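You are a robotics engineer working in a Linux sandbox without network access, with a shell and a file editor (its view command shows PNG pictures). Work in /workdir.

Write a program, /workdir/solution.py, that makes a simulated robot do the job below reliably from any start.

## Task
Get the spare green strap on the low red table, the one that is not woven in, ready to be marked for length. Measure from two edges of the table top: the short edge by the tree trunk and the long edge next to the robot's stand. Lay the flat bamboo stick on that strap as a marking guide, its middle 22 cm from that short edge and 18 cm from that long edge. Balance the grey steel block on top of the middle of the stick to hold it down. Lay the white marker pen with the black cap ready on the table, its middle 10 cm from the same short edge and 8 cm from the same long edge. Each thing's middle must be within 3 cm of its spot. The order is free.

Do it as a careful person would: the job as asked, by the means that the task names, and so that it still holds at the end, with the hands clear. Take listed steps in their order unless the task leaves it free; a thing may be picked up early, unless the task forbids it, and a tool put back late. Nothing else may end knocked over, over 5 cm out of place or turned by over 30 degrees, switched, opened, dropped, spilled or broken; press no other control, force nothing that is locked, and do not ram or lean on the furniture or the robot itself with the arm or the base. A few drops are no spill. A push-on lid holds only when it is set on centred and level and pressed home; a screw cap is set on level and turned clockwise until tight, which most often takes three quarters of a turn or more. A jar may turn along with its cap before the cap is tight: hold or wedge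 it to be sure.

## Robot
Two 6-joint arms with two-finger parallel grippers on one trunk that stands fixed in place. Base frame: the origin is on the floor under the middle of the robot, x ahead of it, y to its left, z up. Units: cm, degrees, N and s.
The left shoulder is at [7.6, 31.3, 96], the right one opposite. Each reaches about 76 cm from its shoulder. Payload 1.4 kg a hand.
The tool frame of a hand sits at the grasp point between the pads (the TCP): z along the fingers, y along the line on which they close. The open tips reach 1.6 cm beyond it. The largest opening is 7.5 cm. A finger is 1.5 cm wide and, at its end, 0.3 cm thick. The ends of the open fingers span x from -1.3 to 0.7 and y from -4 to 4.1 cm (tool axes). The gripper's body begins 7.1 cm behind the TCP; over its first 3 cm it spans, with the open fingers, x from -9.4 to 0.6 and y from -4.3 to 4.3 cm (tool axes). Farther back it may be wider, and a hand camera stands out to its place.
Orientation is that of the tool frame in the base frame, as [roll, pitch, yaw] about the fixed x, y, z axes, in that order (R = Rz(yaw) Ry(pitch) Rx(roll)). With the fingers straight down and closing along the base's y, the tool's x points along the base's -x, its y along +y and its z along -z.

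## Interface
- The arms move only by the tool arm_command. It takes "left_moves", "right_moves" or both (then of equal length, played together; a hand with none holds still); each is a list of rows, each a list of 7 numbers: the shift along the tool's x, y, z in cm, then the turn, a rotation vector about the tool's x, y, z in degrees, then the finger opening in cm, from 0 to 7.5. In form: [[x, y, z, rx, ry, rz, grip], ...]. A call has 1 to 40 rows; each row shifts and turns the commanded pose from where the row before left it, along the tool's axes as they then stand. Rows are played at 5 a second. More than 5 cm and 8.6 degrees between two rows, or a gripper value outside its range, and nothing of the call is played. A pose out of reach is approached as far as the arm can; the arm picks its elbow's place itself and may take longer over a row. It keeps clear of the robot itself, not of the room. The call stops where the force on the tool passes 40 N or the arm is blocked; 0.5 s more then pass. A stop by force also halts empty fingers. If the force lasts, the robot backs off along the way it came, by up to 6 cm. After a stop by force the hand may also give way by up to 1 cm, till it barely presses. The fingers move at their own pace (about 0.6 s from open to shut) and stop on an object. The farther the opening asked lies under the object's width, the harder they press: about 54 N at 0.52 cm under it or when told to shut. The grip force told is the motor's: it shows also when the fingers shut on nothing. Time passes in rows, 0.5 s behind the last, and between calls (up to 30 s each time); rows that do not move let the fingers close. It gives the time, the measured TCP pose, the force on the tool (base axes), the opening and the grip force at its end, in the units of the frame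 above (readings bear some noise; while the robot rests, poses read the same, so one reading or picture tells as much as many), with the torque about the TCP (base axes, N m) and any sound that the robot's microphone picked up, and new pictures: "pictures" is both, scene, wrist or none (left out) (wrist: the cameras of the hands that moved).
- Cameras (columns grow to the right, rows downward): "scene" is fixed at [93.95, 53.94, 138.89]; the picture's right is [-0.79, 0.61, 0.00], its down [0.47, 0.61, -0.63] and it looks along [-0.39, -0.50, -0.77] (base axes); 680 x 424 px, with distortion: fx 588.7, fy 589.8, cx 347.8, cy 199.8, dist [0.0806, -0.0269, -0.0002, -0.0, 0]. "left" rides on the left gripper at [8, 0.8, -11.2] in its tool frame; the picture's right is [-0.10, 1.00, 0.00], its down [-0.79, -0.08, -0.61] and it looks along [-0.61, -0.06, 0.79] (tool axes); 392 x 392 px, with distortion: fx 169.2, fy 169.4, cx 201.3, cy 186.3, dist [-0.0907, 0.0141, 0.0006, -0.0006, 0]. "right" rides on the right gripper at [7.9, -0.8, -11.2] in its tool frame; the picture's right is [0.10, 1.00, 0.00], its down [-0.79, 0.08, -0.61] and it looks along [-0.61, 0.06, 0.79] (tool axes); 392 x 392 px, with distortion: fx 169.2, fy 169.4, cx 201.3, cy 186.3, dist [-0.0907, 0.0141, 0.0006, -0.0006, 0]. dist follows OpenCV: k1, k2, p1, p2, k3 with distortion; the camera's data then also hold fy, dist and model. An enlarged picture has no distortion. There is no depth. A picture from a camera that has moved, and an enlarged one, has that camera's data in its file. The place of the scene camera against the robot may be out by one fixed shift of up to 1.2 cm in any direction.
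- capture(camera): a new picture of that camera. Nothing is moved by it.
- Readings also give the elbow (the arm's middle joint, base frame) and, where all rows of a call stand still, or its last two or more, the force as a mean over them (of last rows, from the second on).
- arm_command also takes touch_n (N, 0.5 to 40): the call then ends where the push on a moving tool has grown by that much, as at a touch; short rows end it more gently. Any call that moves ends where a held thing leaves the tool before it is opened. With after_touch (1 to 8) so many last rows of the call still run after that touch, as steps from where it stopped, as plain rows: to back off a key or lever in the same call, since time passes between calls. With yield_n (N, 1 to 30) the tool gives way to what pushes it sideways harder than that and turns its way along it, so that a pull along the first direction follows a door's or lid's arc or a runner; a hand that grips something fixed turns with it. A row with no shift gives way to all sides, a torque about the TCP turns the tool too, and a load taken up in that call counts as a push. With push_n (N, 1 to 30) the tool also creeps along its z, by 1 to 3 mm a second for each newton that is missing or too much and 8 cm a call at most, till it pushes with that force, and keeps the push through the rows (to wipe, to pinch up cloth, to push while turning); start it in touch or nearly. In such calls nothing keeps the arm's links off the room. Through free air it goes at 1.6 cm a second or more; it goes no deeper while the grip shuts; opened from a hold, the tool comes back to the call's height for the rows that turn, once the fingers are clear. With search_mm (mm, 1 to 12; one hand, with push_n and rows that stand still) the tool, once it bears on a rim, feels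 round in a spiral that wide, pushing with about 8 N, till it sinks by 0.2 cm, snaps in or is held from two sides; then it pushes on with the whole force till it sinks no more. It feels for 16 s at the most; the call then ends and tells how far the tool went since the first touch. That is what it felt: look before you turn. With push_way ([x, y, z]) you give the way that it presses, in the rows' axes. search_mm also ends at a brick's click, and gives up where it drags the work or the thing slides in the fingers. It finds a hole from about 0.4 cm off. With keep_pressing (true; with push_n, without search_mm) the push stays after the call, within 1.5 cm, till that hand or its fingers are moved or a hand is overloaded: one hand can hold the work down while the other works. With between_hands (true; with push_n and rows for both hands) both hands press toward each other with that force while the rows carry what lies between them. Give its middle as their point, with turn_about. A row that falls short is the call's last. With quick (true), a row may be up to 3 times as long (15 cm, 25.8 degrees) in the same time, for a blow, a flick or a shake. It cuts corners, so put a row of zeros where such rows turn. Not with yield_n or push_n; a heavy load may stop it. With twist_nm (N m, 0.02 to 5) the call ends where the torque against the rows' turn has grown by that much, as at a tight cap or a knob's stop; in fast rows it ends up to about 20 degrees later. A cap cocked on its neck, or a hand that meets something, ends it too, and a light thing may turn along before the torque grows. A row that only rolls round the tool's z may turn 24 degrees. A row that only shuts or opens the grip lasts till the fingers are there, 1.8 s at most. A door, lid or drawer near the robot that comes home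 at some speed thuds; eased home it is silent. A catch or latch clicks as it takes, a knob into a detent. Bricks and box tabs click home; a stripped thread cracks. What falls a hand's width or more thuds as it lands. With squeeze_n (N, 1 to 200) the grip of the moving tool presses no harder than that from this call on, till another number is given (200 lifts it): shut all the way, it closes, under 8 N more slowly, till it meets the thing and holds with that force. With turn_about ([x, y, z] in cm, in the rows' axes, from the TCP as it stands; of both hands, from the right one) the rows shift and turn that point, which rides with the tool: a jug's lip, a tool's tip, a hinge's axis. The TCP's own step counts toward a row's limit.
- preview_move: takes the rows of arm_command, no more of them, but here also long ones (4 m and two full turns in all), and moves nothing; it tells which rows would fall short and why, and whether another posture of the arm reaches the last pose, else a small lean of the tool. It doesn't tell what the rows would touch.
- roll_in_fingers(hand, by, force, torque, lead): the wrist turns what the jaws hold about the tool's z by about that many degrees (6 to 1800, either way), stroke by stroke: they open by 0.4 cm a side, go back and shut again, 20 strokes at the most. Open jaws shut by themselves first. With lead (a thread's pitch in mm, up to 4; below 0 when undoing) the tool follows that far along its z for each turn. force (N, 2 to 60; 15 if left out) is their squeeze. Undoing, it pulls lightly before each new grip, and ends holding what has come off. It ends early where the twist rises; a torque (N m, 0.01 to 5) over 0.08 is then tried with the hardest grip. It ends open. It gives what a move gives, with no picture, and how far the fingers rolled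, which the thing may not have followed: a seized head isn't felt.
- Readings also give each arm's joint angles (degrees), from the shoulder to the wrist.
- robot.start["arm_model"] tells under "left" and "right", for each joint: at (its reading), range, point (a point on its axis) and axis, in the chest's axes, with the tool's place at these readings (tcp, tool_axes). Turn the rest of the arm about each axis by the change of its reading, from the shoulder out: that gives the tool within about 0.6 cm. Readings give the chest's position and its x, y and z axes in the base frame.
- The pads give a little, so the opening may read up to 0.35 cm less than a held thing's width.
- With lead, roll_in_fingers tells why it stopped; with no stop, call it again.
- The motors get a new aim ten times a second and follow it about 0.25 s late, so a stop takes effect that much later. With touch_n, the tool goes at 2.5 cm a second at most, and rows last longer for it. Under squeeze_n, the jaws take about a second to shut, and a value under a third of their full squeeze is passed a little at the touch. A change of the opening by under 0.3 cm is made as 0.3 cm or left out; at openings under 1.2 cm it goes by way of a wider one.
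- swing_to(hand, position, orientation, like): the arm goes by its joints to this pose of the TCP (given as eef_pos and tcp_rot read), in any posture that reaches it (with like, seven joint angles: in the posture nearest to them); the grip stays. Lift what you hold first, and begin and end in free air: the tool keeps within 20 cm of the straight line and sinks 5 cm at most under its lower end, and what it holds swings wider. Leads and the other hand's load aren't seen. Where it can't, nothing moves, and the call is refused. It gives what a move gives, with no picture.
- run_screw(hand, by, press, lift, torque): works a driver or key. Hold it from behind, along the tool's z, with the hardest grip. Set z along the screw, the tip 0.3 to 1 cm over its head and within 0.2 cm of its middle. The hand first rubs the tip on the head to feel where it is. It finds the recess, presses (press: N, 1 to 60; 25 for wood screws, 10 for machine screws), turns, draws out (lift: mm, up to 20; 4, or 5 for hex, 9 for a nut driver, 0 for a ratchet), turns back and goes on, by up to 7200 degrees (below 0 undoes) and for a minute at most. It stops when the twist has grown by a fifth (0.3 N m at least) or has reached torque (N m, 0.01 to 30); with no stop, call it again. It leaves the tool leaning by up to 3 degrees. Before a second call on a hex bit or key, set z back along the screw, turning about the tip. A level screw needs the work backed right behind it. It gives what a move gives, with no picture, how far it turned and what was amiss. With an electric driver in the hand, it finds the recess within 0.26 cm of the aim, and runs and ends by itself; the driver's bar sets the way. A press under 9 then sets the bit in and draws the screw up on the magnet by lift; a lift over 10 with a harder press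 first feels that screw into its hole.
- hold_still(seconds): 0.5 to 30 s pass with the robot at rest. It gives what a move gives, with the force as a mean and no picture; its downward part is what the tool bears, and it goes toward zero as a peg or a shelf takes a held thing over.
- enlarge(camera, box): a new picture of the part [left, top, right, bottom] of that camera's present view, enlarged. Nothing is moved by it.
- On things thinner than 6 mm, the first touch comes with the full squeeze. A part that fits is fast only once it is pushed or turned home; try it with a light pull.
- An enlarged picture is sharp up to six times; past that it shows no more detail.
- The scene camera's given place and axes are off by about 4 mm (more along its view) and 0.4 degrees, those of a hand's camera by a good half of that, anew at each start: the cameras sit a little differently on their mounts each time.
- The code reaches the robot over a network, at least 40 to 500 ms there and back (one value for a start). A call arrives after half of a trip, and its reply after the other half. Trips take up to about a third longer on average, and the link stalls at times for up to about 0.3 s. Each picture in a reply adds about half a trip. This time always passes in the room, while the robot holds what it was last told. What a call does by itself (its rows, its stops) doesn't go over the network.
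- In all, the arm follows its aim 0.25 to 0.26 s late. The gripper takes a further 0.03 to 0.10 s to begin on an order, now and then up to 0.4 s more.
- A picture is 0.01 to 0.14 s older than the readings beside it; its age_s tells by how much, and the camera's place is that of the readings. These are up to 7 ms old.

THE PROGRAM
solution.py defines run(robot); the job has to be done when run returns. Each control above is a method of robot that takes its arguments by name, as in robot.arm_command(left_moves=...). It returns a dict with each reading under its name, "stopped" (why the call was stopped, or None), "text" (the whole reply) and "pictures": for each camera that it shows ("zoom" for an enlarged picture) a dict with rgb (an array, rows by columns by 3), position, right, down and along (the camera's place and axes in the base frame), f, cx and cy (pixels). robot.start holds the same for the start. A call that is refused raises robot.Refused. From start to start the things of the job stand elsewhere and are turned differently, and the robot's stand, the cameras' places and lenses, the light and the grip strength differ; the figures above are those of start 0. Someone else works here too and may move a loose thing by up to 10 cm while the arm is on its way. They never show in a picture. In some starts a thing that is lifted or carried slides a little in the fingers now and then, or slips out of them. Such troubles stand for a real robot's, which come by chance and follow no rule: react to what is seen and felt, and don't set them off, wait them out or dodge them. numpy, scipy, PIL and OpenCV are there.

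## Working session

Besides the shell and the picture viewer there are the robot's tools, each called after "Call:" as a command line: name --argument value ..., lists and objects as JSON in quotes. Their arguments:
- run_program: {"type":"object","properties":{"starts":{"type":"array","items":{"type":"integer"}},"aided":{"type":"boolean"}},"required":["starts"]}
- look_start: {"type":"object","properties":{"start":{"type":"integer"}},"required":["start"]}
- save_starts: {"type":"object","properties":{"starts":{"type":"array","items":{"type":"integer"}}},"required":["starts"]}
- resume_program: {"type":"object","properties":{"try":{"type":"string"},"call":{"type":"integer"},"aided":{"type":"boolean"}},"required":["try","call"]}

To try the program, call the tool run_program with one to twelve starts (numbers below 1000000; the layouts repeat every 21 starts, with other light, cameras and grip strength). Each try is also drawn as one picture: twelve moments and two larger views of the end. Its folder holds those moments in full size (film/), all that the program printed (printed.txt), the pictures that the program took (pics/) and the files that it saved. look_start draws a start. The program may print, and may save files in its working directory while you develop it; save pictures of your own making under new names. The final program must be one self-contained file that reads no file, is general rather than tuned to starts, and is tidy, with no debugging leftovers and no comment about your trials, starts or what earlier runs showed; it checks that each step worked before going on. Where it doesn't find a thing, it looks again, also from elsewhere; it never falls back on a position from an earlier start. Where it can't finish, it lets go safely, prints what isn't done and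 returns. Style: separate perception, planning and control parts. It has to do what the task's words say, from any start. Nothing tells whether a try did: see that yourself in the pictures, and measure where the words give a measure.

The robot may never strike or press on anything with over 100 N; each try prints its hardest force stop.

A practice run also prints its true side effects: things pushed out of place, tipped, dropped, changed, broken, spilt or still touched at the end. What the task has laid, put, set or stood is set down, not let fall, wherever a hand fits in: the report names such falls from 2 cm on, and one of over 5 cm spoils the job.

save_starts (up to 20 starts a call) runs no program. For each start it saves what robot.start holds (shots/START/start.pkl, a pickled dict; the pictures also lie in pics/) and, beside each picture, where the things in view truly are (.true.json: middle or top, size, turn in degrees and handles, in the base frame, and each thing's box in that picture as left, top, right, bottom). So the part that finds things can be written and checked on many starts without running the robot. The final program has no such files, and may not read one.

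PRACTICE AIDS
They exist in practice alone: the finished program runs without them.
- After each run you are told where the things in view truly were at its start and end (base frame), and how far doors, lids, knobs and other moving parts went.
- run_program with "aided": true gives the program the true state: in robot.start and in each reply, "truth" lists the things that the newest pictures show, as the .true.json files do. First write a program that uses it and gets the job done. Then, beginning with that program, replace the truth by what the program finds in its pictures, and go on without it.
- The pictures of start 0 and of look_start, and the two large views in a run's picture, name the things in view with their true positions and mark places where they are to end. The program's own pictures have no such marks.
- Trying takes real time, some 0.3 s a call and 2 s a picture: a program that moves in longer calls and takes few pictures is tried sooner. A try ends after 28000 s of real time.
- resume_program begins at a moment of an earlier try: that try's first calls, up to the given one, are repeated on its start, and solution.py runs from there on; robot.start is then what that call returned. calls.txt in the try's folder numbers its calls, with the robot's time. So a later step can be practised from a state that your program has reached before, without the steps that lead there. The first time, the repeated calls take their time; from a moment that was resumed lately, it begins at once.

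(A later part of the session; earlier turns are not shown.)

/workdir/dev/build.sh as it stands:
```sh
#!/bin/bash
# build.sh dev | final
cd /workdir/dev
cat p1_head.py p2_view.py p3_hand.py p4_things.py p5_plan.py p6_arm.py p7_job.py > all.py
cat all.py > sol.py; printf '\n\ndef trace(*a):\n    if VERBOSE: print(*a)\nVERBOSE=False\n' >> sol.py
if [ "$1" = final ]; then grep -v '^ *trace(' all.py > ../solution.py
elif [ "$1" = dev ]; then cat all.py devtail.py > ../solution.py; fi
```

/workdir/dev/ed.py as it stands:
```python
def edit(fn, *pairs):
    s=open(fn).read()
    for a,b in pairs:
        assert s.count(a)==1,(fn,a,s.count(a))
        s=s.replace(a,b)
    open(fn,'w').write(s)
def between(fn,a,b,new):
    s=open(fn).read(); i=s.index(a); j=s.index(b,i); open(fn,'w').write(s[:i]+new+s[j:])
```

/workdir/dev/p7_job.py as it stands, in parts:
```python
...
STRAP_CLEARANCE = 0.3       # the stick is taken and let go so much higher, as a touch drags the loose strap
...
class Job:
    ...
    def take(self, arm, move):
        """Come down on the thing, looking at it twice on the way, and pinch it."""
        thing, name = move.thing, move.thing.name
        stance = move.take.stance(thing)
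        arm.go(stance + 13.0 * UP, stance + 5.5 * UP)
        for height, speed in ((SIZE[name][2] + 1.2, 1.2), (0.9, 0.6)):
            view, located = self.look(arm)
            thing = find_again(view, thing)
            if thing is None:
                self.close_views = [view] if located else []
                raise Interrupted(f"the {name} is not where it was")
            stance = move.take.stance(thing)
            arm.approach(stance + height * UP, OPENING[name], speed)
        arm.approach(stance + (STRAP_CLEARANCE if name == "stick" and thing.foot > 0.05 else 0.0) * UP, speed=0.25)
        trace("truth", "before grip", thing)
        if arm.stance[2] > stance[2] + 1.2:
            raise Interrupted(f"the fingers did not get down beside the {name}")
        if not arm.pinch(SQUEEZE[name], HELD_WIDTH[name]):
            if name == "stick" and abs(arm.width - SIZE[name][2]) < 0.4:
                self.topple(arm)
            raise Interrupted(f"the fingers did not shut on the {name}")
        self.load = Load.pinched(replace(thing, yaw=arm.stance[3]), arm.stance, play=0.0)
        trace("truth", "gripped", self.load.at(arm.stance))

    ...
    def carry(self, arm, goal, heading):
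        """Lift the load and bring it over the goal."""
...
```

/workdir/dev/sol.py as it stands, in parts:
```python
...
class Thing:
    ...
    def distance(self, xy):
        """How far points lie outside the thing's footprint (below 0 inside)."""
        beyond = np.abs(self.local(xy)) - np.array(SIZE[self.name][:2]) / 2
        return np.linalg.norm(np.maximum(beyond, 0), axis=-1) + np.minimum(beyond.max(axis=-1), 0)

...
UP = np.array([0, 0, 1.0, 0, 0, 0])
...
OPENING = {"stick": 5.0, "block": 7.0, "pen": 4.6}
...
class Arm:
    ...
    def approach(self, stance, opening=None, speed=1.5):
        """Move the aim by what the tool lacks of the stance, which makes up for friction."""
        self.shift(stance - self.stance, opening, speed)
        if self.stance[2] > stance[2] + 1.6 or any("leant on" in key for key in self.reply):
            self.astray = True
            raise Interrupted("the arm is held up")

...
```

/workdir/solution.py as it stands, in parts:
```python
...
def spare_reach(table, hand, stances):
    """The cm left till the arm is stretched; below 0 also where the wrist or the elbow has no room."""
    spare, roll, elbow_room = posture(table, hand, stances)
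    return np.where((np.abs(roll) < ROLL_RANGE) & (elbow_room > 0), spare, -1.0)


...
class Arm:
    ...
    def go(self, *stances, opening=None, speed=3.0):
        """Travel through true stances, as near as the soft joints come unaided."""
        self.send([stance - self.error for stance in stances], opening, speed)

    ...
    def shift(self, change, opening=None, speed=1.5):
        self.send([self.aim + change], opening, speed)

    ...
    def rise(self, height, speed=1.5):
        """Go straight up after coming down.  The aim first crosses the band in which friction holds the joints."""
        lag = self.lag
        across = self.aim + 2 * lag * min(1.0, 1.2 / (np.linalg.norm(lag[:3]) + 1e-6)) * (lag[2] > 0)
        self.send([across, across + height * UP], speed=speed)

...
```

```bash
cd /workdir; grep -v -e '^match' -e '^strap' -e '  send l' runs/037_start223/out.txt | cut -c1-175 | sed -e 's/p(1.4,-23.2 y92 f-0.00 t0)//' -e 's/pen([^)]*)//' | head -100
```

```text
  send r [-14.94 -14.83  23.58   0.07  10.6    0.88] lag [0.06 0.17 0.58 0.07 0.6  0.88] w7.38 F[-3.  0.  1.]
  look#1 l q0.90 err [-0.84 -1.13  1.65  1.24  1.29 -1.01]
  look#2 r q0.94 err [-0.91 -0.21  0.33  0.65 -2.77 -1.79]
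[1016s] layout stick(-3.52,9.98 y-3.0 f0.10) block(-9.80,-2.73 y19.4 f0.00)  strap(-3.89,9.17 y18.0 f0.00) ['stick', 'block', 'pen']
      TRUE s(-3.4,10.6 y-2 f0.65 t89) b(-9.2,-2.5 y19 f-0.05 t180)  strap(-30.6,3.7 19.3,17.3)
move right stick(-3.52,9.98 y-3.0 f0.10) h-3 o0.0 t25 l0 -> stick(-3.89,9.17 y18.0 f0.10) h18 o0.0 t25 l0 cost 0.1
  send r [-3.71 10.24  8.34 -2.83 25.16  0.68] lag [0.11 0.24 1.08 0.21 0.16 0.68] w7.38 F[-5. -3.  4.]
  look#3 r q0.92 err [-0.01 -1.97  0.6   0.37 -1.6  -4.09]
again 0.55 [stick(-1.42,10.33 y-1.3 f0.10) 0.78] [stick(-1.41,10.32 y-1.2 f0.10) 0.78]
  send r [-1.35 10.23  3.68 -1.94 25.87 -0.27] lag [ 0.48  0.14  1.09 -0.44  1.03  0.41] w4.98 F[-8. -5.  4.]
  look#4 r q0.94 err [-0.01 -2.25  0.69  0.83 -1.97 -4.12]
again 0.48 [stick(-0.31,10.07 y-1.1 f0.10) 0.61] [stick(-0.32,10.07 y-1.1 f0.10) 0.63]
  send r [-0.61 10.35  2.69 -0.59 25.01  0.16] lag [0.49 0.42 1.12 0.06 1.04 0.57] w4.98 F[-7. -4.  4.]
  send r [-0.8  10.05  2.03 -1.   24.6  -0.18] lag [0.3  0.39 1.09 0.15 0.64 0.38] w4.98 F[-7. -3.  5.]
truth before grip stick(-0.32,10.07 y-1.1 f0.10)
      TRUE s(-3.4,10.6 y-2 f0.65 t89) b(-9.2,-2.5 y19 f-0.05 t180)  strap(-30.6,3.7 19.3,17.3)
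  send r [-0.53  9.86  1.97 -1.14 24.7  -0.1 ] lag [ 0.57  0.2   1.03 -0.    0.74  0.47] w0.60 F[0. 0. 3.] STOP stopped in row 1 (right hand): the held thing left the tool; th
  send r [-0.51  9.9   2.02 -1.13 24.9  -0.1 ] lag [ 0.03  0.04  0.05  0.01  0.2  -0.01] w3.42 F[ 4.  2. -2.]
  send r [-1.02  9.64  3.32 -1.19 24.08 -0.71] lag [-0.54 -0.3  -0.75 -0.08 -1.02 -0.59] w3.42 F[ 7.  4. -5.]
  send r [-0.68  9.88 12.47 -1.08 24.8  -0.19] lag [-0.2  -0.06 -0.6   0.03 -0.3  -0.08] w3.42 F[ 5.  2. -3.]
truth risen
      TRUE s(-3.1,10.4 y-2 f0.65 t91) b(-9.2,-2.5 y19 f-0.05 t180)  strap(-28.5,-0.9 16.6,24.6)
interrupted stopped in row 1 (right hand): the held thing left the tool; the commanded pose is now the measured one
  send r [-15.01 -14.85  22.62  -0.2    9.85  -0.5 ] lag [-0.01  0.15 -0.38 -0.2  -0.15 -0.5 ] w7.50 F[ 3.  2. -2.]
  send r [-14.98 -14.96  22.7   -0.18   9.96  -0.4 ] lag [ 0.02  0.04 -0.3  -0.18 -0.04 -0.4 ] w7.50 F[-1.  0. -1.] SHORT RESTATED
  look#5 l q0.92 err [-0.75 -1.03  1.85  1.27  1.34 -1.03]
  look#6 r q0.93 err [-0.95 -0.51  0.28  0.39 -2.7  -2.12]
  send r [-11.95 -21.9   18.33  30.05  10.2   -0.56] lag [ 0.05  0.1   0.33  0.05  0.2  -0.56] w7.50 F[-4.  1.  2.]
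  look#7 l q0.90 err [-0.48 -0.53  2.    1.12  1.63 -0.46]
  look#8 r q0.84 err [-0.87  0.12  0.81  0.31 -3.53  1.29]
[1062s] layout stick(-1.87,9.63 y177.8 f0.00) block(-9.86,-2.80 y19.5 f0.00)  strap(-4.65,10.57 y31.5 f0.00) ['stick', 'block', 'pen']
      TRUE s(-3.1,10.4 y-2 f0.65 t91) b(-9.2,-2.5 y19 f-0.05 t180)  strap(-28.5,-0.9 16.6,24.6)
move right stick(-1.87,9.63 y177.8 f0.00) h-2 o-3.0 t25 l0 -> stick(-4.65,10.57 y31.5 f0.10) h32 o-3.0 t25 l0 cost 1.5
  send r [-5.02  9.99  7.63 -1.91 24.97  0.32] lag [ 0.14  0.22  0.47  0.32 -0.03  0.32] w7.50 F[-6. -3.  5.]
  look#9 r q0.92 err [ 0.41 -1.71  0.82 -0.09 -2.08 -4.33]
again 0.53 [stick(-0.31,10.37 y178.4 f-0.00) 0.78] [stick(-0.31,10.37 y-1.6 f-0.00) 0.78]
  send r [-3.21 10.3   3.72 -2.07 25.89 -0.36] lag [ 0.53  0.06  0.63 -0.14  0.86 -0.04] w5.01 F[-1. -2.  2.]
  look#10 r q0.92 err [ 0.45 -2.08  0.72  0.52 -2.19 -4.27]
again 0.46 [stick(1.56,10.05 y178.5 f-0.00) 0.72] [stick(-3.09,10.12 y-1.2 f-0.00) 0.62]
  send r [-2.03 10.37  2.52 -1.34 25.21  0.44] lag [0.23 0.3  0.6  0.05 1.07 0.4 ] w5.01 F[-5. -2.  4.]
  send r [-1.62 10.28  1.81 -1.47 24.59  0.1 ] lag [0.34 0.45 0.75 0.11 0.67 0.5 ] w5.01 F[-10.  -7.   8.]
truth before grip stick(1.56,10.05 y178.5 f-0.00)
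      TRUE s(-3.0,10.5 y-2 f0.65 t91) b(-9.2,-2.5 y19 f-0.05 t180)  strap(-28.6,-0.3 17.0,24.2)
  send r [-1.35 10.45  1.81 -1.4  25.11  0.53] lag [0.62 0.61 0.75 0.18 1.19 0.93] w0.60 F[0. 1. 2.]
  send r [-1.39 10.28  1.78 -1.52 24.81  0.36] lag [0.57 0.44 0.72 0.06 0.88 0.76] w3.42 F[-2. -0.  2.]
  send r [-1.51 10.28  2.21 -1.43 24.71  0.37] lag [-0.69 -0.45 -0.99  0.03 -0.98 -0.76] w3.42 F[ 7.  4. -7.]
  send r [-1.58  7.67  2.35 -1.62 24.91  0.54] lag [-0.69 -0.25 -0.85 -0.16 -0.77 -0.59] w3.42 F[ 6.  5. -4.]
  send r [-1.46  7.6   4.3  -1.71 25.01  0.53] lag [-0.57 -0.33 -0.9  -0.25 -0.67 -0.59] w3.42 F[ 5.  2. -5.]
  send r [-1.1   7.83 13.46 -1.53 25.64  0.95] lag [-0.22 -0.1  -0.74 -0.07 -0.05 -0.18] w3.42 F[ 7.  5. -6.]
truth risen
      TRUE s(-3.0,10.5 y-40 f0.65 t90) b(-9.2,-2.5 y19 f-0.05 t180)  strap(-29.9,0.9 17.9,20.5)
interrupted the fingers did not shut on the stick
  send r [-14.93 -14.99  22.53  -0.32   9.84  -0.26] lag [ 0.07  0.01 -0.47 -0.32 -0.16 -0.26] w7.50 F[ 3.  0. -2.]
  look#11 l q0.91 err [-0.8  -1.09  1.96  1.33  1.28 -0.96]
  look#12 r q0.93 err [-0.89 -0.43  0.24  0.4  -2.86 -2.11]
  send r [-11.93 -22.08  18.33  29.76  10.15  -0.55] lag [ 0.07 -0.08  0.33 -0.24  0.15 -0.55] w7.50 F[-6.  2.  2.]
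  look#13 l q0.92 err [-0.47 -0.55  2.01  1.15  1.65 -0.48]
  look#14 r q0.85 err [-0.84  0.16  0.8   0.32 -3.56  1.35]
[1113s] layout stick(-2.83,10.27 y139.6 f0.10) block(-9.87,-2.76 y19.3 f-0.00)  strap(-4.02,9.55 y25.0 f0.00) ['stick', 'block', 'pen']
      TRUE s(-3.0,10.5 y-40 f0.65 t90) b(-9.2,-2.5 y19 f-0.05 t180)  strap(-29.9,0.9 17.9,20.5)
move left stick(-2.83,10.27 y139.6 f0.10) h-40 o-3.0 t35 l0 -> stick(-8.00,16.00 y15.0 f0.00) h15 o-3.0 t35 l0 cost 5.0
  send r [-24.23 -20.36  24.37   0.25   9.54   0.18] lag [-0.12  0.04 -0.36  0.25 -0.46  0.18] w7.50 F[ 4. -3. -3.]
  look#15 l q0.83 err [-0.59 -0.19  1.73  0.93  1.34 -0.5 ]
again 0.58 [stick(-2.97,10.16 y140.1 f0.10) 0.67] [stick(-3.03,10.09 y140.7 f0.10) 0.64]
  look#16 l q0.71 err [-0.63 -0.41  1.6   0.86  1.58 -0.6 ]
again 0.56 [stick(-2.99,10.08 y138.5 f0.10) 0.63] [stick(-2.99,10.07 y138.5 f0.10) 0.63]
truth before grip stick(-2.99,10.08 y138.5 f0.10)
      TRUE s(-3.0,10.5 y-40 f0.65 t90) b(-9.2,-2.5 y19 f-0.05 t180)  strap(-29.9,0.9 17.9,20.5)
truth risen
      TRUE s(-3.4,10.2 y-24 f0.65 t90) b(-9.2,-2.5 y19 f-0.05 t180)  strap(-30.0,0.8 17.9,20.4)
interrupted the fingers did not shut on the stick
  send r [-14.96 -15.03  23.12   0.03  10.74   0.19] lag [ 0.04 -0.03  0.12  0.03  0.74  0.19] w7.50 F[-4. -1.  2.]
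  look#17 l q0.89 err [-0.96 -1.14  1.76  1.07  1.38 -0.99]
  look#18 r q0.94 err [-0.76 -0.15  0.64  0.25 -3.29 -2.06]
[1152s] layout stick(-3.50,9.87 y156.5 f0.10) block(-9.72,-2.43 y19.1 f0.00)  strap(-4.06,9.64 y25.0 f0.00) ['stick', 'block', 'pen']
      TRUE s(-3.4,10.2 y-24 f0.65 t90) b(-9.2,-2.5 y19 f-0.05 t180)  strap(-30.0,0.8 17.9,20.4)
move right stick(-3.50,9.87 y156.5 f0.10) h-24 o-3.0 t15 l0 -> stick(-4.06,9.64 y25.0 f0.10) h25 o-3.0 t15 l0 cost 2.9
  send r [ -6.27  11.18   7.88 -23.41  14.72   0.51] lag [ 0.15  0.04  0.61  0.12 -0.28  0.51] w7.50 F[-8. -5.  4.]
  look#19 r q0.92 err [ 0.3  -1.97  0.98  0.66 -0.37 -4.78]
again 0.55 [stick(-3.48,10.13 y156.6 f0.10) 0.68] [stick(-3.48,10.13 y156.6 f0.10) 0.68]
  send r [ -6.02  11.24   3.57 -23.54  15.98  -0.37] lag [ 0.53 -0.11  0.51 -0.02  0.71  0.14] w5.01 F[-8. -6.  6.]
  look#20 r q0.82 err [ 0.42 -2.12  1.01  0.59 -0.3  -5.09]
again 0.49 [stick(-3.44,10.02 y156.7 f0.10) 0.64] [stick(-3.44,10.03 y156.6 f0.10) 0.65]
  send r [ -6.65  11.2    2.64 -23.47  14.65  -0.45] lag [ 0.23 -0.2   0.47 -0.13  0.36 -0.3 ] w5.01 F[-5. -4.  4.]
  send r [ -6.15  11.41   2.12 -23.51  14.98   0.41] lag [ 0.44 -0.08  0.52 -0.27  0.34  0.11] w5.01 F[-5. -4.  4.]
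truth before grip stick(-3.44,10.03 y156.6 f0.10)
      TRUE s(-3.4,10.2 y-24 f0.65 t90) b(-9.2,-2.5 y19 f-0.05 t180)  strap(-30.0,0.8 17.9,20.4)
  send r [ -6.22  11.56   2.09 -23.29  14.89   0.9 ] lag [ 0.36  0.07  0.49 -0.04  0.25  0.59] w0.60 F[-3. -2.  3.]
  send r [ -6.24  11.56   2.09 -23.32  14.89   0.8 ] lag [ 0.34  0.07  0.49 -0.07  0.25  0.5 ] w3.39 F[-6. -4.  4.]
  send r [ -6.53  11.14   2.32 -23.49  14.47   0.33] lag [-0.63 -0.49 -0.96 -0.1  -0.66 -0.97] w3.39 F[ 5.  4. -4.]
  send r [ -7.61   8.74   2.49 -23.64  14.67   0.42] lag [-0.6  -0.32 -0.79 -0.25 -0.46 -0.88] w3.39 F[ 5.  4. -5.]
  send r [ -7.42   8.75   4.59 -23.54  14.88   0.7 ] lag [-0.41 -0.31 -0.69 -0.16 -0.25 -0.59] w3.39 F[ 3.  3. -4.]
  send r [ -7.15   8.91  13.56 -23.54  15.09   0.99] lag [-0.14 -0.15 -0.72 -0.16 -0.04 -0.31] w3.39 F[ 5.  3. -4.]
truth risen
      TRUE s(-3.5,10.0 y1 f0.65 t90) b(-9.2,-2.5 y19 f-0.05 t180)  strap(-30.0,0.8 17.9,20.3)
interrupted the fingers did not shut on the stick
  send r [-14.96 -15.08  22.52  -0.22   9.94  -0.17] lag [ 0.04 -0.08 -0.48 -0.22 -0.06 -0.17] w7.50 F[ 4.  1. -5.]
  look#21 l q0.92 err [-0.74 -1.05  1.92  1.31  1.34 -1.02]
  look#22 r q0.94 err [-0.94 -0.36  0.41  0.38 -2.81 -2.2 ]
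[1193s] layout stick(-2.30,9.22 y1.3 f0.10) block(-9.85,-2.70 y19.3 f0.00)  strap(-4.02,9.55 y24.5 f0.00) ['stick', 'block', 'pen']
```

```bash
cd /workdir/dev; cat > e24.py <<'EOF'
from ed import *
between('p7_job.py','''    @staticmethod
    def topple(arm):''','''    def carry(self, arm''','''    def topple(self, arm):
        """The stick stands on its edge between the fingers: lean it so far that it lies down flat when let go."""
        arm.rise(0.8)
        leans = np.outer((-40.0, 40.0), (0, 0, 0, 0, 0, 1))
        arm.shift(leans[np.argmax(spare_reach(self.table, arm.hand, arm.reading + leans))])

''')
EOF
python3 e24.py; cat > shim.py <<'EOF'
_run2 = run
def run(robot):
    pics = {}
    for c in ("scene", "left", "right"):
        r = robot.capture(camera=c); pics.update(r["pictures"])
    s = dict(robot.start); s.update({k: v for k, v in r.items() if k != "pictures"}); s["pictures"] = pics
    if 'truth' in s: s['truth'] = robot.capture(camera='scene')['truth']
    robot.start = s
    _run2(robot)
EOF
./build.sh dev; cat shim.py >> ../solution.py
```

```text
(no output)
```

Call:
resume_program --try "030_start223" --call 579 --aided true

```text
start 223: the program ran to its end; ended at 1582 s after 365 calls; force stops 0; side effects: none; picture: runs/038_start223/film.png
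truly, at the start (base frame, cm): bamboo packing stick middle [42.0, 14.4, 52.3], turned 180.0 degrees; red table top top [55.0, -15.0, 52.0], turned 88.0 degrees; steel weight middle [45.7, -1.3, 53.3], turned 90.0 degrees; marker pen middle [55.6, -38.2, 52.9], turned 90.0 degrees; spare strap on the red table middle [49.5, -5.3, 52.1], its own corners [[36.2, -10.7, 52.0], [60.9, -2.4, 52.1], [73.4, 4.6, 52.3], [24.5, -11.7, 52.4]], 100% lying open; second long strap on the red table middle [58.7, -25.8, 52.1], its own corners [[34.4, -30.6, 52.1], [83.4, -24.1, 52.3], [78.7, -22.9, 52.1], [50.7, -25.5, 52.1]], 100% lying open; fourth long strap on the red table middle [61.1, -21.6, 52.1], its own corners [[37.5, -23.4, 52.1], [84.8, -21.4, 51.9], [84.8, -19.9, 51.9], [37.4, -21.9, 52.1]], 100% lying open; low table middle [55.0, -15.0, 26.0], turned 88.0 degrees; far cross strap on the red table middle [61.8, -28.8, 52.2], its own corners [[63.4, -41.5, 52.0], [62.4, -18.7, 52.2], [59.2, -2.0, 52.2], [60.7, -55.6, 52.7]], 100% lying open; first long strap on the red table middle [62.6, -27.0, 52.1], its own corners [[39.7, -30.3, 52.0], [85.7, -25.3, 51.5], [85.6, -23.8, 51.5], [39.5, -28.8, 52.0]], 100% lying open; third long strap on the red table middle [64.2, -23.4, 52.6], its own corners [[42.4, -25.6, 52.7], [86.2, -23.8, 52.8], [76.5, -22.0, 52.8], [49.3, -23.3, 52.7]], 100% lying open; middle cross strap on the red table middle [64.8, -25.7, 52.1], its own corners [[65.9, -45.3, 52.1], [64.8, -6.1, 52.3], [63.4, -6.1, 52.3], [64.4, -45.3, 52.1]], 100% lying open; near cross strap on the red table middle [68.0, -22.9, 52.3], its own corners [[70.5, -41.7, 52.1], [67.1, -3.3, 52.2], [64.2, 3.2, 54.1], [69.1, -49.5, 52.9]], 100% lying open
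truly, at the end (base frame, cm): bamboo packing stick middle [51.7, -5.0, 52.4], turned 11.0 degrees; red table top top [55.0, -15.0, 52.0], turned 88.0 degrees; steel weight middle [51.7, -4.9, 54.0], turned 11.0 degrees; marker pen middle [42.0, 6.7, 52.9], turned -121.0 degrees; spare strap on the red table middle [50.4, -4.4, 52.3], its own corners [[36.5, -8.1, 52.5], [62.1, -3.0, 52.0], [75.4, 2.4, 52.3], [24.8, -7.5, 53.4]], 100% lying open; second long strap on the red table middle [58.8, -26.4, 52.1], its own corners [[34.5, -31.3, 52.1], [83.5, -24.7, 52.1], [78.8, -23.5, 52.1], [50.8, -26.1, 52.1]], 100% lying open; fourth long strap on the red table middle [61.2, -22.1, 52.1], its own corners [[37.6, -24.0, 52.1], [84.9, -22.0, 51.9], [84.9, -20.5, 51.9], [37.5, -22.5, 52.1]], 100% lying open; far cross strap on the red table middle [61.9, -29.4, 52.2], its own corners [[63.6, -42.1, 52.0], [62.5, -19.3, 52.2], [59.3, -2.6, 52.1], [60.9, -56.2, 52.7]], 100% lying open; first long strap on the red table middle [62.7, -27.5, 52.1], its own corners [[39.8, -30.8, 52.0], [85.8, -25.9, 51.4], [85.7, -24.4, 51.4], [39.6, -29.3, 52.0]], 100% lying open; low table middle [55.0, -15.0, 26.0], turned 88.0 degrees; third long strap on the red table middle [64.3, -24.0, 52.6], its own corners [[42.5, -26.2, 52.6], [86.3, -24.4, 52.8], [76.6, -22.6, 52.8], [49.4, -23.9, 52.6]], 100% lying open; middle cross strap on the red table middle [64.9, -26.3, 52.2], its own corners [[66.0, -45.9, 52.1], [64.9, -6.6, 52.3], [63.4, -6.7, 52.3], [64.5, -45.9, 52.1]], 100% lying open; near cross strap on the red table middle [68.1, -23.5, 52.3], its own corners [[70.6, -42.2, 52.1], [67.2, -3.9, 52.2], [64.3, 2.6, 54.1], [69.2, -50.1, 52.9]], 100% lying open
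Looking again: the fingers did not shut on the stick
Done: the stick lies on the spare strap, the block is balanced on it and the pen lies ready.
```

```bash
cd /workdir; grep -e layout -e TRUE -e '^move' -e interr -e 'truth [rb]' -e 'w0\.' runs/038_start223/out.txt | cut -c1-175 | sed -e 's/p(1.4,-23.2 y92 f-0.00 t0)//' -e 's/pen([^)]*)//' | head -40
```

```text
[1015s] layout stick(-3.59,9.97 y-3.1 f0.10) block(-9.76,-2.68 y19.4 f0.00)  strap(-3.89,9.17 y17.5 f0.00) ['stick', 'block', 'pen']
      TRUE s(-3.4,10.6 y-2 f0.65 t89) b(-9.2,-2.5 y19 f-0.05 t180)  strap(-30.6,3.7 19.3,17.3)
move right stick(-3.59,9.97 y-3.1 f0.10) h-3 o0.0 t25 l0 -> stick(-3.89,9.17 y17.5 f0.10) h18 o0.0 t25 l0 cost 0.1
truth before grip stick(-0.27,10.09 y-1.2 f0.10)
      TRUE s(-3.4,10.6 y-2 f0.65 t89) b(-9.2,-2.5 y19 f-0.05 t180)  strap(-30.6,3.7 19.3,17.3)
  send r [-0.47 10.12  2.05 -0.9  24.57 -0.23] lag [0.43 0.42 1.18 0.13 0.72 0.63] w0.60 F[1. 1. 2.]
  send r [-0.65 10.09  3.48 -0.85 24.47 -0.32] lag [-0.53 -0.38 -0.33 -0.06 -0.68 -0.6 ] w0.60 F[ 9.  5. -6.]
  send r [ 0.04 10.66  4.59 -0.16 25.7  40.13] lag [ 0.17  0.2   0.78  0.63  0.55 -0.15] w0.60 F[-1.  0.  2.]
truth risen
      TRUE s(-1.9,12.8 y-4 f0.05 t179) b(-9.2,-2.5 y19 f-0.05 t180)  strap(-30.7,3.6 19.2,17.4)
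interrupted the fingers did not shut on the stick
[1066s] layout stick(-1.65,12.65 y176.2 f0.00) block(-9.88,-2.78 y19.6 f0.00)  strap(-3.89,9.17 y18.0 f0.00) ['stick', 'block', 'pen']
      TRUE s(-1.9,12.8 y-4 f0.05 t179) b(-9.2,-2.5 y19 f-0.05 t180)  strap(-30.7,3.6 19.2,17.4)
move right stick(-1.65,12.65 y176.2 f0.00) h-4 o-1.5 t30 l0 -> stick(-3.89,9.17 y18.0 f0.10) h18 o-1.5 t30 l0 cost 1.4
truth before grip stick(-1.71,12.55 y176.5 f0.00)
      TRUE s(-1.6,12.9 y-3 f0.05 t179) b(-9.2,-2.5 y19 f-0.05 t180)  strap(-30.6,4.2 19.6,17.2)
      TRUE s(-1.6,13.1 y-4 f0.05 t179) b(-9.2,-2.5 y19 f-0.05 t180)  strap(-30.9,9.6 20.6,15.7)
      TRUE s(-4.6,9.5 y18 f3.45 t178) b(-9.2,-2.5 y19 f-0.05 t180)  strap(-31.0,9.0 20.3,15.9)
      TRUE s(-4.3,9.2 y18 f1.35 t177) b(-9.2,-2.5 y19 f-0.05 t180)  strap(-31.0,9.0 20.3,15.9)
      TRUE s(-4.3,9.2 y18 f0.75 t177) b(-9.2,-2.5 y19 f-0.05 t180)  strap(-31.0,9.0 20.3,15.9)
      TRUE s(-4.3,9.2 y18 f0.75 t177) b(-9.2,-2.5 y19 f-0.05 t180)  strap(-31.0,9.0 20.3,15.9)
      TRUE s(-4.4,9.2 y18 f0.05 t180) b(-9.2,-2.5 y19 f-0.05 t180)  strap(-31.0,9.0 20.3,15.8)
truth risen
      TRUE s(-4.4,9.2 y18 f0.05 t180) b(-9.2,-2.5 y19 f-0.05 t180)  strap(-31.0,9.0 20.3,15.8)
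[1122s] layout stick(-4.44,8.59 y16.8 f0.00) block(-9.89,-2.72 y19.4 f-0.00)  strap(-4.19,10.56 y10.0 f0.00) ['stick', 'block', 'pen']
      TRUE s(-4.4,9.2 y18 f0.05 t180) b(-9.2,-2.5 y19 f-0.05 t180)  strap(-31.0,9.0 20.3,15.8)
move right stick(-4.44,8.59 y16.8 f0.00) h17 o-1.5 t15 l0 -> stick(-4.19,10.56 y10.0 f0.10) h10 o-1.5 t15 l0 cost 1.2
truth before grip stick(-4.28,8.90 y17.1 f-0.00)
      TRUE s(-4.4,9.2 y18 f0.05 t180) b(-9.2,-2.5 y19 f-0.05 t180)  strap(-31.0,9.0 20.3,15.8)
      TRUE s(-4.2,9.3 y18 f0.05 t178) b(-9.2,-2.5 y19 f-0.05 t180)  strap(-30.3,6.4 20.3,17.0)
      TRUE s(-3.6,10.9 y11 f5.05 t177) b(-9.2,-2.5 y19 f-0.05 t180)  strap(-30.5,6.1 20.1,17.0)
      TRUE s(-3.8,10.8 y9 f1.05 t178) b(-9.2,-2.5 y19 f-0.05 t180)  strap(-30.5,6.1 20.1,17.0)
      TRUE s(-3.7,10.9 y9 f0.75 t178) b(-9.2,-2.5 y19 f-0.05 t180)  strap(-30.5,6.1 20.1,17.0)
      TRUE s(-3.7,10.9 y9 f0.75 t178) b(-9.2,-2.5 y19 f-0.05 t180)  strap(-30.5,6.1 20.1,17.0)
      TRUE s(-3.7,10.9 y9 f0.15 t177) b(-9.2,-2.5 y19 f-0.05 t180)  strap(-30.5,6.1 20.1,17.0)
truth risen
      TRUE s(-3.7,10.9 y9 f0.15 t177) b(-9.2,-2.5 y19 f-0.05 t180)  strap(-30.5,6.1 20.1,17.0)
[1176s] layout stick(-3.63,10.32 y10.2 f0.10) block(-9.85,-2.68 y19.3 f0.00)  strap(-4.09,9.84 y14.5 f0.00) ['block', 'pen']
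      TRUE s(-3.7,10.9 y9 f0.15 t177) b(-9.2,-2.5 y19 f-0.05 t180)  strap(-30.5,6.1 20.1,17.0)
move right block(-9.85,-2.68 y19.3 f0.00) h19 o0.0 t25 l0 -> block(-3.60,10.18 y10.2 f0.80) h10 o0.0 t25 l0 cost 0.1
```

```bash
cd /workdir; grep -e '^\[' -e '^move' -e interr -e '^miss' runs/038_start223/out.txt | cut -c1-175 | sed -e 's/pen([^)]*)//' | tail -n +8; cd dev; cat > e25.py <<'EOF'
from ed import *
edit('p7_job.py',
('''        arm.approach(stance + (STRAP_CLEARANCE if name == "stick" and thing.foot > 0.05 else 0.0) * UP, speed=0.25)
''','''        over_strap = name == "stick" and self.layout.strap.distance(stance) < OPENING[name] / 2
        arm.approach(stance + over_strap * STRAP_CLEARANCE * UP, speed=0.25)
'''))
EOF
python3 e25.py; ./build.sh dev
```

```text
move right stick(-4.44,8.59 y16.8 f0.00) h17 o-1.5 t15 l0 -> stick(-4.19,10.56 y10.0 f0.10) h10 o-1.5 t15 l0 cost 1.2
miss 0.12
[1176s] layout stick(-3.63,10.32 y10.2 f0.10) block(-9.85,-2.68 y19.3 f0.00)  strap(-4.09,9.84 y14.5 f0.00) ['block', 'pen']
move right block(-9.85,-2.68 y19.3 f0.00) h19 o0.0 t25 l0 -> block(-3.60,10.18 y10.2 f0.80) h10 o0.0 t25 l0 cost 0.1
miss -0.04
[1249s] layout stick(-4.72,11.30 y12.9 f0.00) block(-3.75,8.72 y9.8 f-0.00)  strap(-4.15,10.00 y17.0 f0.00) ['stick', 'block', 'pen']
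move right block(-3.75,8.72 y9.8 f-0.00) h10 o0.0 t20 l0 -> block(-10.00,0.00 y15.0 f0.00) h15 o0.0 t20 l0 cost 27.7
miss 0.00
[1313s] layout stick(-4.66,11.54 y15.0 f0.00) block(-9.79,0.07 y15.8 f0.00)  strap(-3.83,9.06 y21.0 f0.00) ['stick', 'block', 'pen']
move right stick(-4.66,11.54 y15.0 f0.00) h15 o-3.0 t20 l0 -> stick(-3.83,9.06 y21.0 f0.10) h21 o-3.0 t20 l0 cost 1.4
miss -0.05
[1384s] layout stick(-3.29,8.83 y19.5 f0.10) block(-9.81,0.05 y15.8 f0.00)  strap(-4.02,9.57 y14.0 f0.00) ['stick', 'block', 'pen']
move right stick(-3.29,8.83 y19.5 f0.10) h20 o-1.5 t15 l0 -> stick(-4.02,9.57 y14.0 f0.10) h14 o-1.5 t15 l0 cost 1.4
miss 0.12
[1442s] layout stick(-3.30,9.62 y12.9 f0.10) block(-9.74,0.19 y15.9 f0.00)  strap(-4.08,9.84 y14.0 f0.00) ['block', 'pen']
move right block(-9.74,0.19 y15.9 f0.00) h16 o0.0 t25 l0 -> block(-3.34,9.77 y12.9 f0.80) h13 o0.0 t25 l0 cost 0.1
miss -0.15
[1503s] layout stick(-3.53,9.63 y12.9 f0.10) block(-3.78,9.71 y13.2 f0.80)  strap(-4.06,9.74 y14.0 f0.00) ['pen']
move right  h-88 o0.0 t25 l7 -> pen(-14.00,21.50 y60.0 f0.00) h60 o0.0 t25 l0 cost 0.8
miss 0.00
[1578s] layout stick(-3.52,9.61 y12.9 f0.10) block(-3.62,9.72 y13.2 f0.80)  strap(-4.08,9.82 y14.0 f0.00) []
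```

Call:
run_program --starts '[223,244]' --aided true

```text
start 223: the program ran to its end; ended at 350 s after 224 calls; force stops 0; side effects: none; picture: runs/039_start223/film.png
truly, at the start (base frame, cm): bamboo packing stick middle [42.0, 14.4, 52.3], turned 180.0 degrees; red table top top [55.0, -15.0, 52.0], turned 88.0 degrees; steel weight middle [45.7, -1.3, 53.3], turned 90.0 degrees; marker pen middle [55.6, -38.2, 52.9], turned 90.0 degrees; spare strap on the red table middle [49.5, -5.3, 52.1], its own corners [[36.2, -10.7, 52.0], [60.9, -2.4, 52.1], [73.4, 4.6, 52.3], [24.5, -11.7, 52.4]], 100% lying open; second long strap on the red table middle [58.7, -25.8, 52.1], its own corners [[34.4, -30.6, 52.1], [83.4, -24.1, 52.3], [78.7, -22.9, 52.1], [50.7, -25.5, 52.1]], 100% lying open; fourth long strap on the red table middle [61.1, -21.6, 52.1], its own corners [[37.5, -23.4, 52.1], [84.8, -21.4, 51.9], [84.8, -19.9, 51.9], [37.4, -21.9, 52.1]], 100% lying open; low table middle [55.0, -15.0, 26.0], turned 88.0 degrees; far cross strap on the red table middle [61.8, -28.8, 52.2], its own corners [[63.4, -41.5, 52.0], [62.4, -18.7, 52.2], [59.2, -2.0, 52.2], [60.7, -55.6, 52.7]], 100% lying open; first long strap on the red table middle [62.6, -27.0, 52.1], its own corners [[39.7, -30.3, 52.0], [85.7, -25.3, 51.5], [85.6, -23.8, 51.5], [39.5, -28.8, 52.0]], 100% lying open; third long strap on the red table middle [64.2, -23.4, 52.6], its own corners [[42.4, -25.6, 52.7], [86.2, -23.8, 52.8], [76.5, -22.0, 52.8], [49.3, -23.3, 52.7]], 100% lying open; middle cross strap on the red table middle [64.8, -25.7, 52.1], its own corners [[65.9, -45.3, 52.1], [64.8, -6.1, 52.3], [63.4, -6.1, 52.3], [64.4, -45.3, 52.1]], 100%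 lying open; near cross strap on the red table middle [68.0, -22.9, 52.3], its own corners [[70.5, -41.7, 52.1], [67.1, -3.3, 52.2], [64.2, 3.2, 54.1], [69.1, -49.5, 52.9]], 100% lying open
truly, at the end (base frame, cm): bamboo packing stick middle [51.5, -5.2, 52.4], turned 18.0 degrees; red table top top [55.0, -15.0, 52.0], turned 88.0 degrees; steel weight middle [51.7, -5.0, 54.0], turned 20.0 degrees; marker pen middle [41.9, 6.7, 52.9], turned -121.0 degrees; spare strap on the red table middle [49.7, -5.4, 52.1], its own corners [[36.5, -11.0, 52.0], [61.1, -2.4, 52.0], [73.5, 4.7, 52.3], [24.7, -12.1, 52.4]], 100% lying open; second long strap on the red table middle [58.7, -25.8, 52.1], its own corners [[34.4, -30.6, 52.1], [83.4, -24.1, 52.3], [78.7, -22.9, 52.1], [50.7, -25.5, 52.1]], 100% lying open; far cross strap on the red table middle [61.8, -28.8, 52.2], its own corners [[63.4, -41.5, 52.0], [62.4, -18.7, 52.2], [59.3, -2.0, 52.1], [60.7, -55.6, 52.7]], 100% lying open; fourth long strap on the red table middle [61.1, -21.6, 52.1], its own corners [[37.5, -23.4, 52.1], [84.8, -21.4, 51.9], [84.8, -19.9, 51.9], [37.4, -21.9, 52.1]], 100% lying open; first long strap on the red table middle [62.6, -27.0, 52.1], its own corners [[39.7, -30.3, 52.0], [85.7, -25.3, 51.5], [85.6, -23.8, 51.5], [39.5, -28.8, 52.0]], 100% lying open; low table middle [55.0, -15.0, 26.0], turned 88.0 degrees; third long strap on the red table middle [64.2, -23.4, 52.6], its own corners [[42.4, -25.6, 52.7], [86.2, -23.8, 52.8], [76.5, -22.0, 52.8], [49.3, -23.3, 52.6]], 100% lying open; middle cross strap on the red table middle [64.8, -25.7, 52.1], its own corners [[65.9, -45.3, 52.1], [64.8, -6.1, 52.3], [63.4, -6.1, 52.3], [64.4, -45.3, 52.1]], 100% lying open; near cross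 strap on the red table middle [68.0, -22.9, 52.3], its own corners [[70.5, -41.7, 52.1], [67.1, -3.3, 52.2], [64.2, 3.2, 54.1], [69.1, -49.5, 52.9]], 100% lying open
Done: the stick lies on the spare strap, the block is balanced on it and the pen lies ready.

start 244: the program ran to its end; ended at 412 s after 231 calls; force stops 0; side effects: none; picture: runs/039_start244/film.png
truly, at the start (base frame, cm): bamboo packing stick middle [42.0, 14.4, 52.3], turned 180.0 degrees; red table top top [55.0, -15.0, 52.0], turned 88.0 degrees; steel weight middle [45.7, -1.3, 53.3], turned 90.0 degrees; marker pen middle [55.6, -38.2, 52.9], turned 90.0 degrees; spare strap on the red table middle [49.5, -5.3, 52.1], its own corners [[36.2, -10.7, 52.0], [60.9, -2.4, 52.1], [73.4, 4.6, 52.3], [24.5, -11.7, 52.4]], 100% lying open; low table middle [55.0, -15.0, 26.0], turned 88.0 degrees; second long strap on the red table middle [58.7, -25.8, 52.1], its own corners [[34.4, -30.6, 52.1], [83.4, -24.1, 52.3], [78.7, -22.9, 52.1], [50.7, -25.5, 52.1]], 100% lying open; fourth long strap on the red table middle [61.1, -21.6, 52.1], its own corners [[37.5, -23.4, 52.1], [84.8, -21.4, 51.9], [84.8, -19.9, 51.9], [37.4, -21.9, 52.1]], 100% lying open; third long strap on the red table middle [64.2, -23.4, 52.6], its own corners [[42.4, -25.6, 52.7], [86.2, -23.8, 52.8], [76.5, -22.0, 52.8], [49.3, -23.3, 52.7]], 100% lying open; first long strap on the red table middle [62.6, -27.0, 52.1], its own corners [[39.7, -30.3, 52.0], [85.7, -25.3, 51.5], [85.6, -23.8, 51.5], [39.5, -28.8, 52.0]], 100% lying open; far cross strap on the red table middle [61.8, -28.8, 52.2], its own corners [[63.4, -41.5, 52.0], [62.4, -18.7, 52.2], [59.2, -2.0, 52.2], [60.7, -55.6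, 52.7]], 100% lying open; middle cross strap on the red table middle [64.8, -25.7, 52.1], its own corners [[65.9, -45.3, 52.1], [64.8, -6.1, 52.3], [63.4, -6.1, 52.3], [64.4, -45.3, 52.1]], 100% lying open; near cross strap on the red table middle [68.0, -22.9, 52.3], its own corners [[70.5, -41.7, 52.1], [67.1, -3.3, 52.2], [64.2, 3.2, 54.1], [69.1, -49.5, 52.9]], 100% lying open
truly, at the end (base frame, cm): bamboo packing stick middle [51.7, -5.1, 52.4], turned -162.0 degrees; red table top top [55.0, -15.0, 52.0], turned 88.0 degrees; steel weight middle [51.7, -4.9, 54.0], turned 19.0 degrees; marker pen middle [42.4, 6.3, 52.9], turned -120.0 degrees; spare strap on the red table middle [49.6, -5.3, 52.1], its own corners [[36.3, -10.7, 52.0], [61.0, -2.4, 52.0], [73.5, 4.6, 52.3], [24.5, -11.6, 52.4]], 100% lying open; second long strap on the red table middle [58.7, -25.8, 52.1], its own corners [[34.4, -30.6, 52.1], [83.3, -24.1, 52.3], [78.7, -22.9, 52.1], [50.7, -25.5, 52.1]], 100% lying open; far cross strap on the red table middle [61.9, -28.8, 52.2], its own corners [[63.4, -41.5, 52.0], [62.4, -18.7, 52.2], [59.4, -2.0, 52.1], [60.7, -55.6, 52.7]], 100% lying open; fourth long strap on the red table middle [61.1, -21.6, 52.1], its own corners [[37.5, -23.4, 52.1], [84.8, -21.4, 51.9], [84.8, -19.9, 51.9], [37.4, -21.9, 52.1]], 100% lying open; first long strap on the red table middle [62.6, -27.0, 52.1], its own corners [[39.7, -30.3, 52.0], [85.7, -25.3, 51.5], [85.6, -23.8, 51.5], [39.5, -28.8, 52.0]], 100% lying open; low table middle [55.0, -15.0, 26.0], turned 88.0 degrees; third long strap on the red table middle [64.2, -23.4, 52.6], its own corners [[42.4, -25.6, 52.7], [86.2, -23.8, 52.8], [76.5, -22.0, 52.8], [49.3, -23.3, 52.6]], 100% lying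 open; middle cross strap on the red table middle [64.8, -25.7, 52.1], its own corners [[65.9, -45.3, 52.1], [64.8, -6.1, 52.3], [63.3, -6.1, 52.3], [64.4, -45.3, 52.1]], 100% lying open; near cross strap on the red table middle [68.0, -22.9, 52.3], its own corners [[70.5, -41.7, 52.1], [67.1, -3.3, 52.2], [64.2, 3.2, 54.1], [69.1, -49.5, 52.9]], 100% lying open
Done: the stick lies on the spare strap, the block is balanced on it and the pen lies ready.
```

```bash
cd /workdir/dev && ls && cat build.sh && grep -c LEANT ../runs/039_*/out.txt; wc -l p*.py
```

```text
all.pkl
all.py
brief.sh
build.sh
col.py
devtail.py
e22.py
e23.py
e24.py
e25.py
ed.py
exp1.py
exp2.py
fake.py
fric.pkl
held.pkl
kin.py
kin0.py
lib.py
m0.png
m12.png
m18.png
m6.png
mont.py
mont2.py
mont3.py
ortho.py
p1_head.py
p2_view.bak
p2_view.py
p2_view.v19
p3_hand.py
p3_hand.v19
p4_things.bak
p4_things.py
p4_things.v19
p5_plan.bak
p5_plan.py
p5_plan.v13
p5_plan.v19
p6_arm.bak
p6_arm.py
p6_arm.v13
p7_job.bak
p7_job.py
p7_job.v13
p7_job.v19
plan_a.txt
plan_b.txt
probe_beam.py
reg.pkl
shim.py
sol.py
solution_v19.py
solution_v21.py
straps.npy
summ.py
t1.py
t_8.py
t_all.py
t_beam.py
t_col.py
t_det.py
t_elbow.py
t_first.py
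t_fric.py
t_fric2.py
t_held0.py
t_held1.py
t_held2.py
t_held3.py
t_held4.py
t_lag.py
t_lat.py
t_moved.py
t_plan.py
t_ramp.py
t_reg.py
t_rel.py
t_replay.py
t_sc.py
t_shape.py
t_stick.py
t_stiff.py
t_stiff2.py
t_surv.py
t_table.py
t_vis.py
w.png
w_006_start14.png
w_006_start29.png
w_006_start3.png
#!/bin/bash
# build.sh dev | final
cd /workdir/dev
cat p1_head.py p2_view.py p3_hand.py p4_things.py p5_plan.py p6_arm.py p7_job.py > all.py
cat all.py > sol.py; printf '\n\ndef trace(*a):\n    if VERBOSE: print(*a)\nVERBOSE=False\n' >> sol.py
if [ "$1" = final ]; then grep -v '^ *trace(' all.py > ../solution.py
elif [ "$1" = dev ]; then cat all.py devtail.py > ../solution.py; fi
../runs/039_start223/out.txt:0
../runs/039_start244/out.txt:0
  125 p1_head.py
  253 p2_view.py
   67 p3_hand.py
  201 p4_things.py
  322 p5_plan.py
  203 p6_arm.py
  219 p7_job.py
   34 probe_beam.py
 1424 total
```

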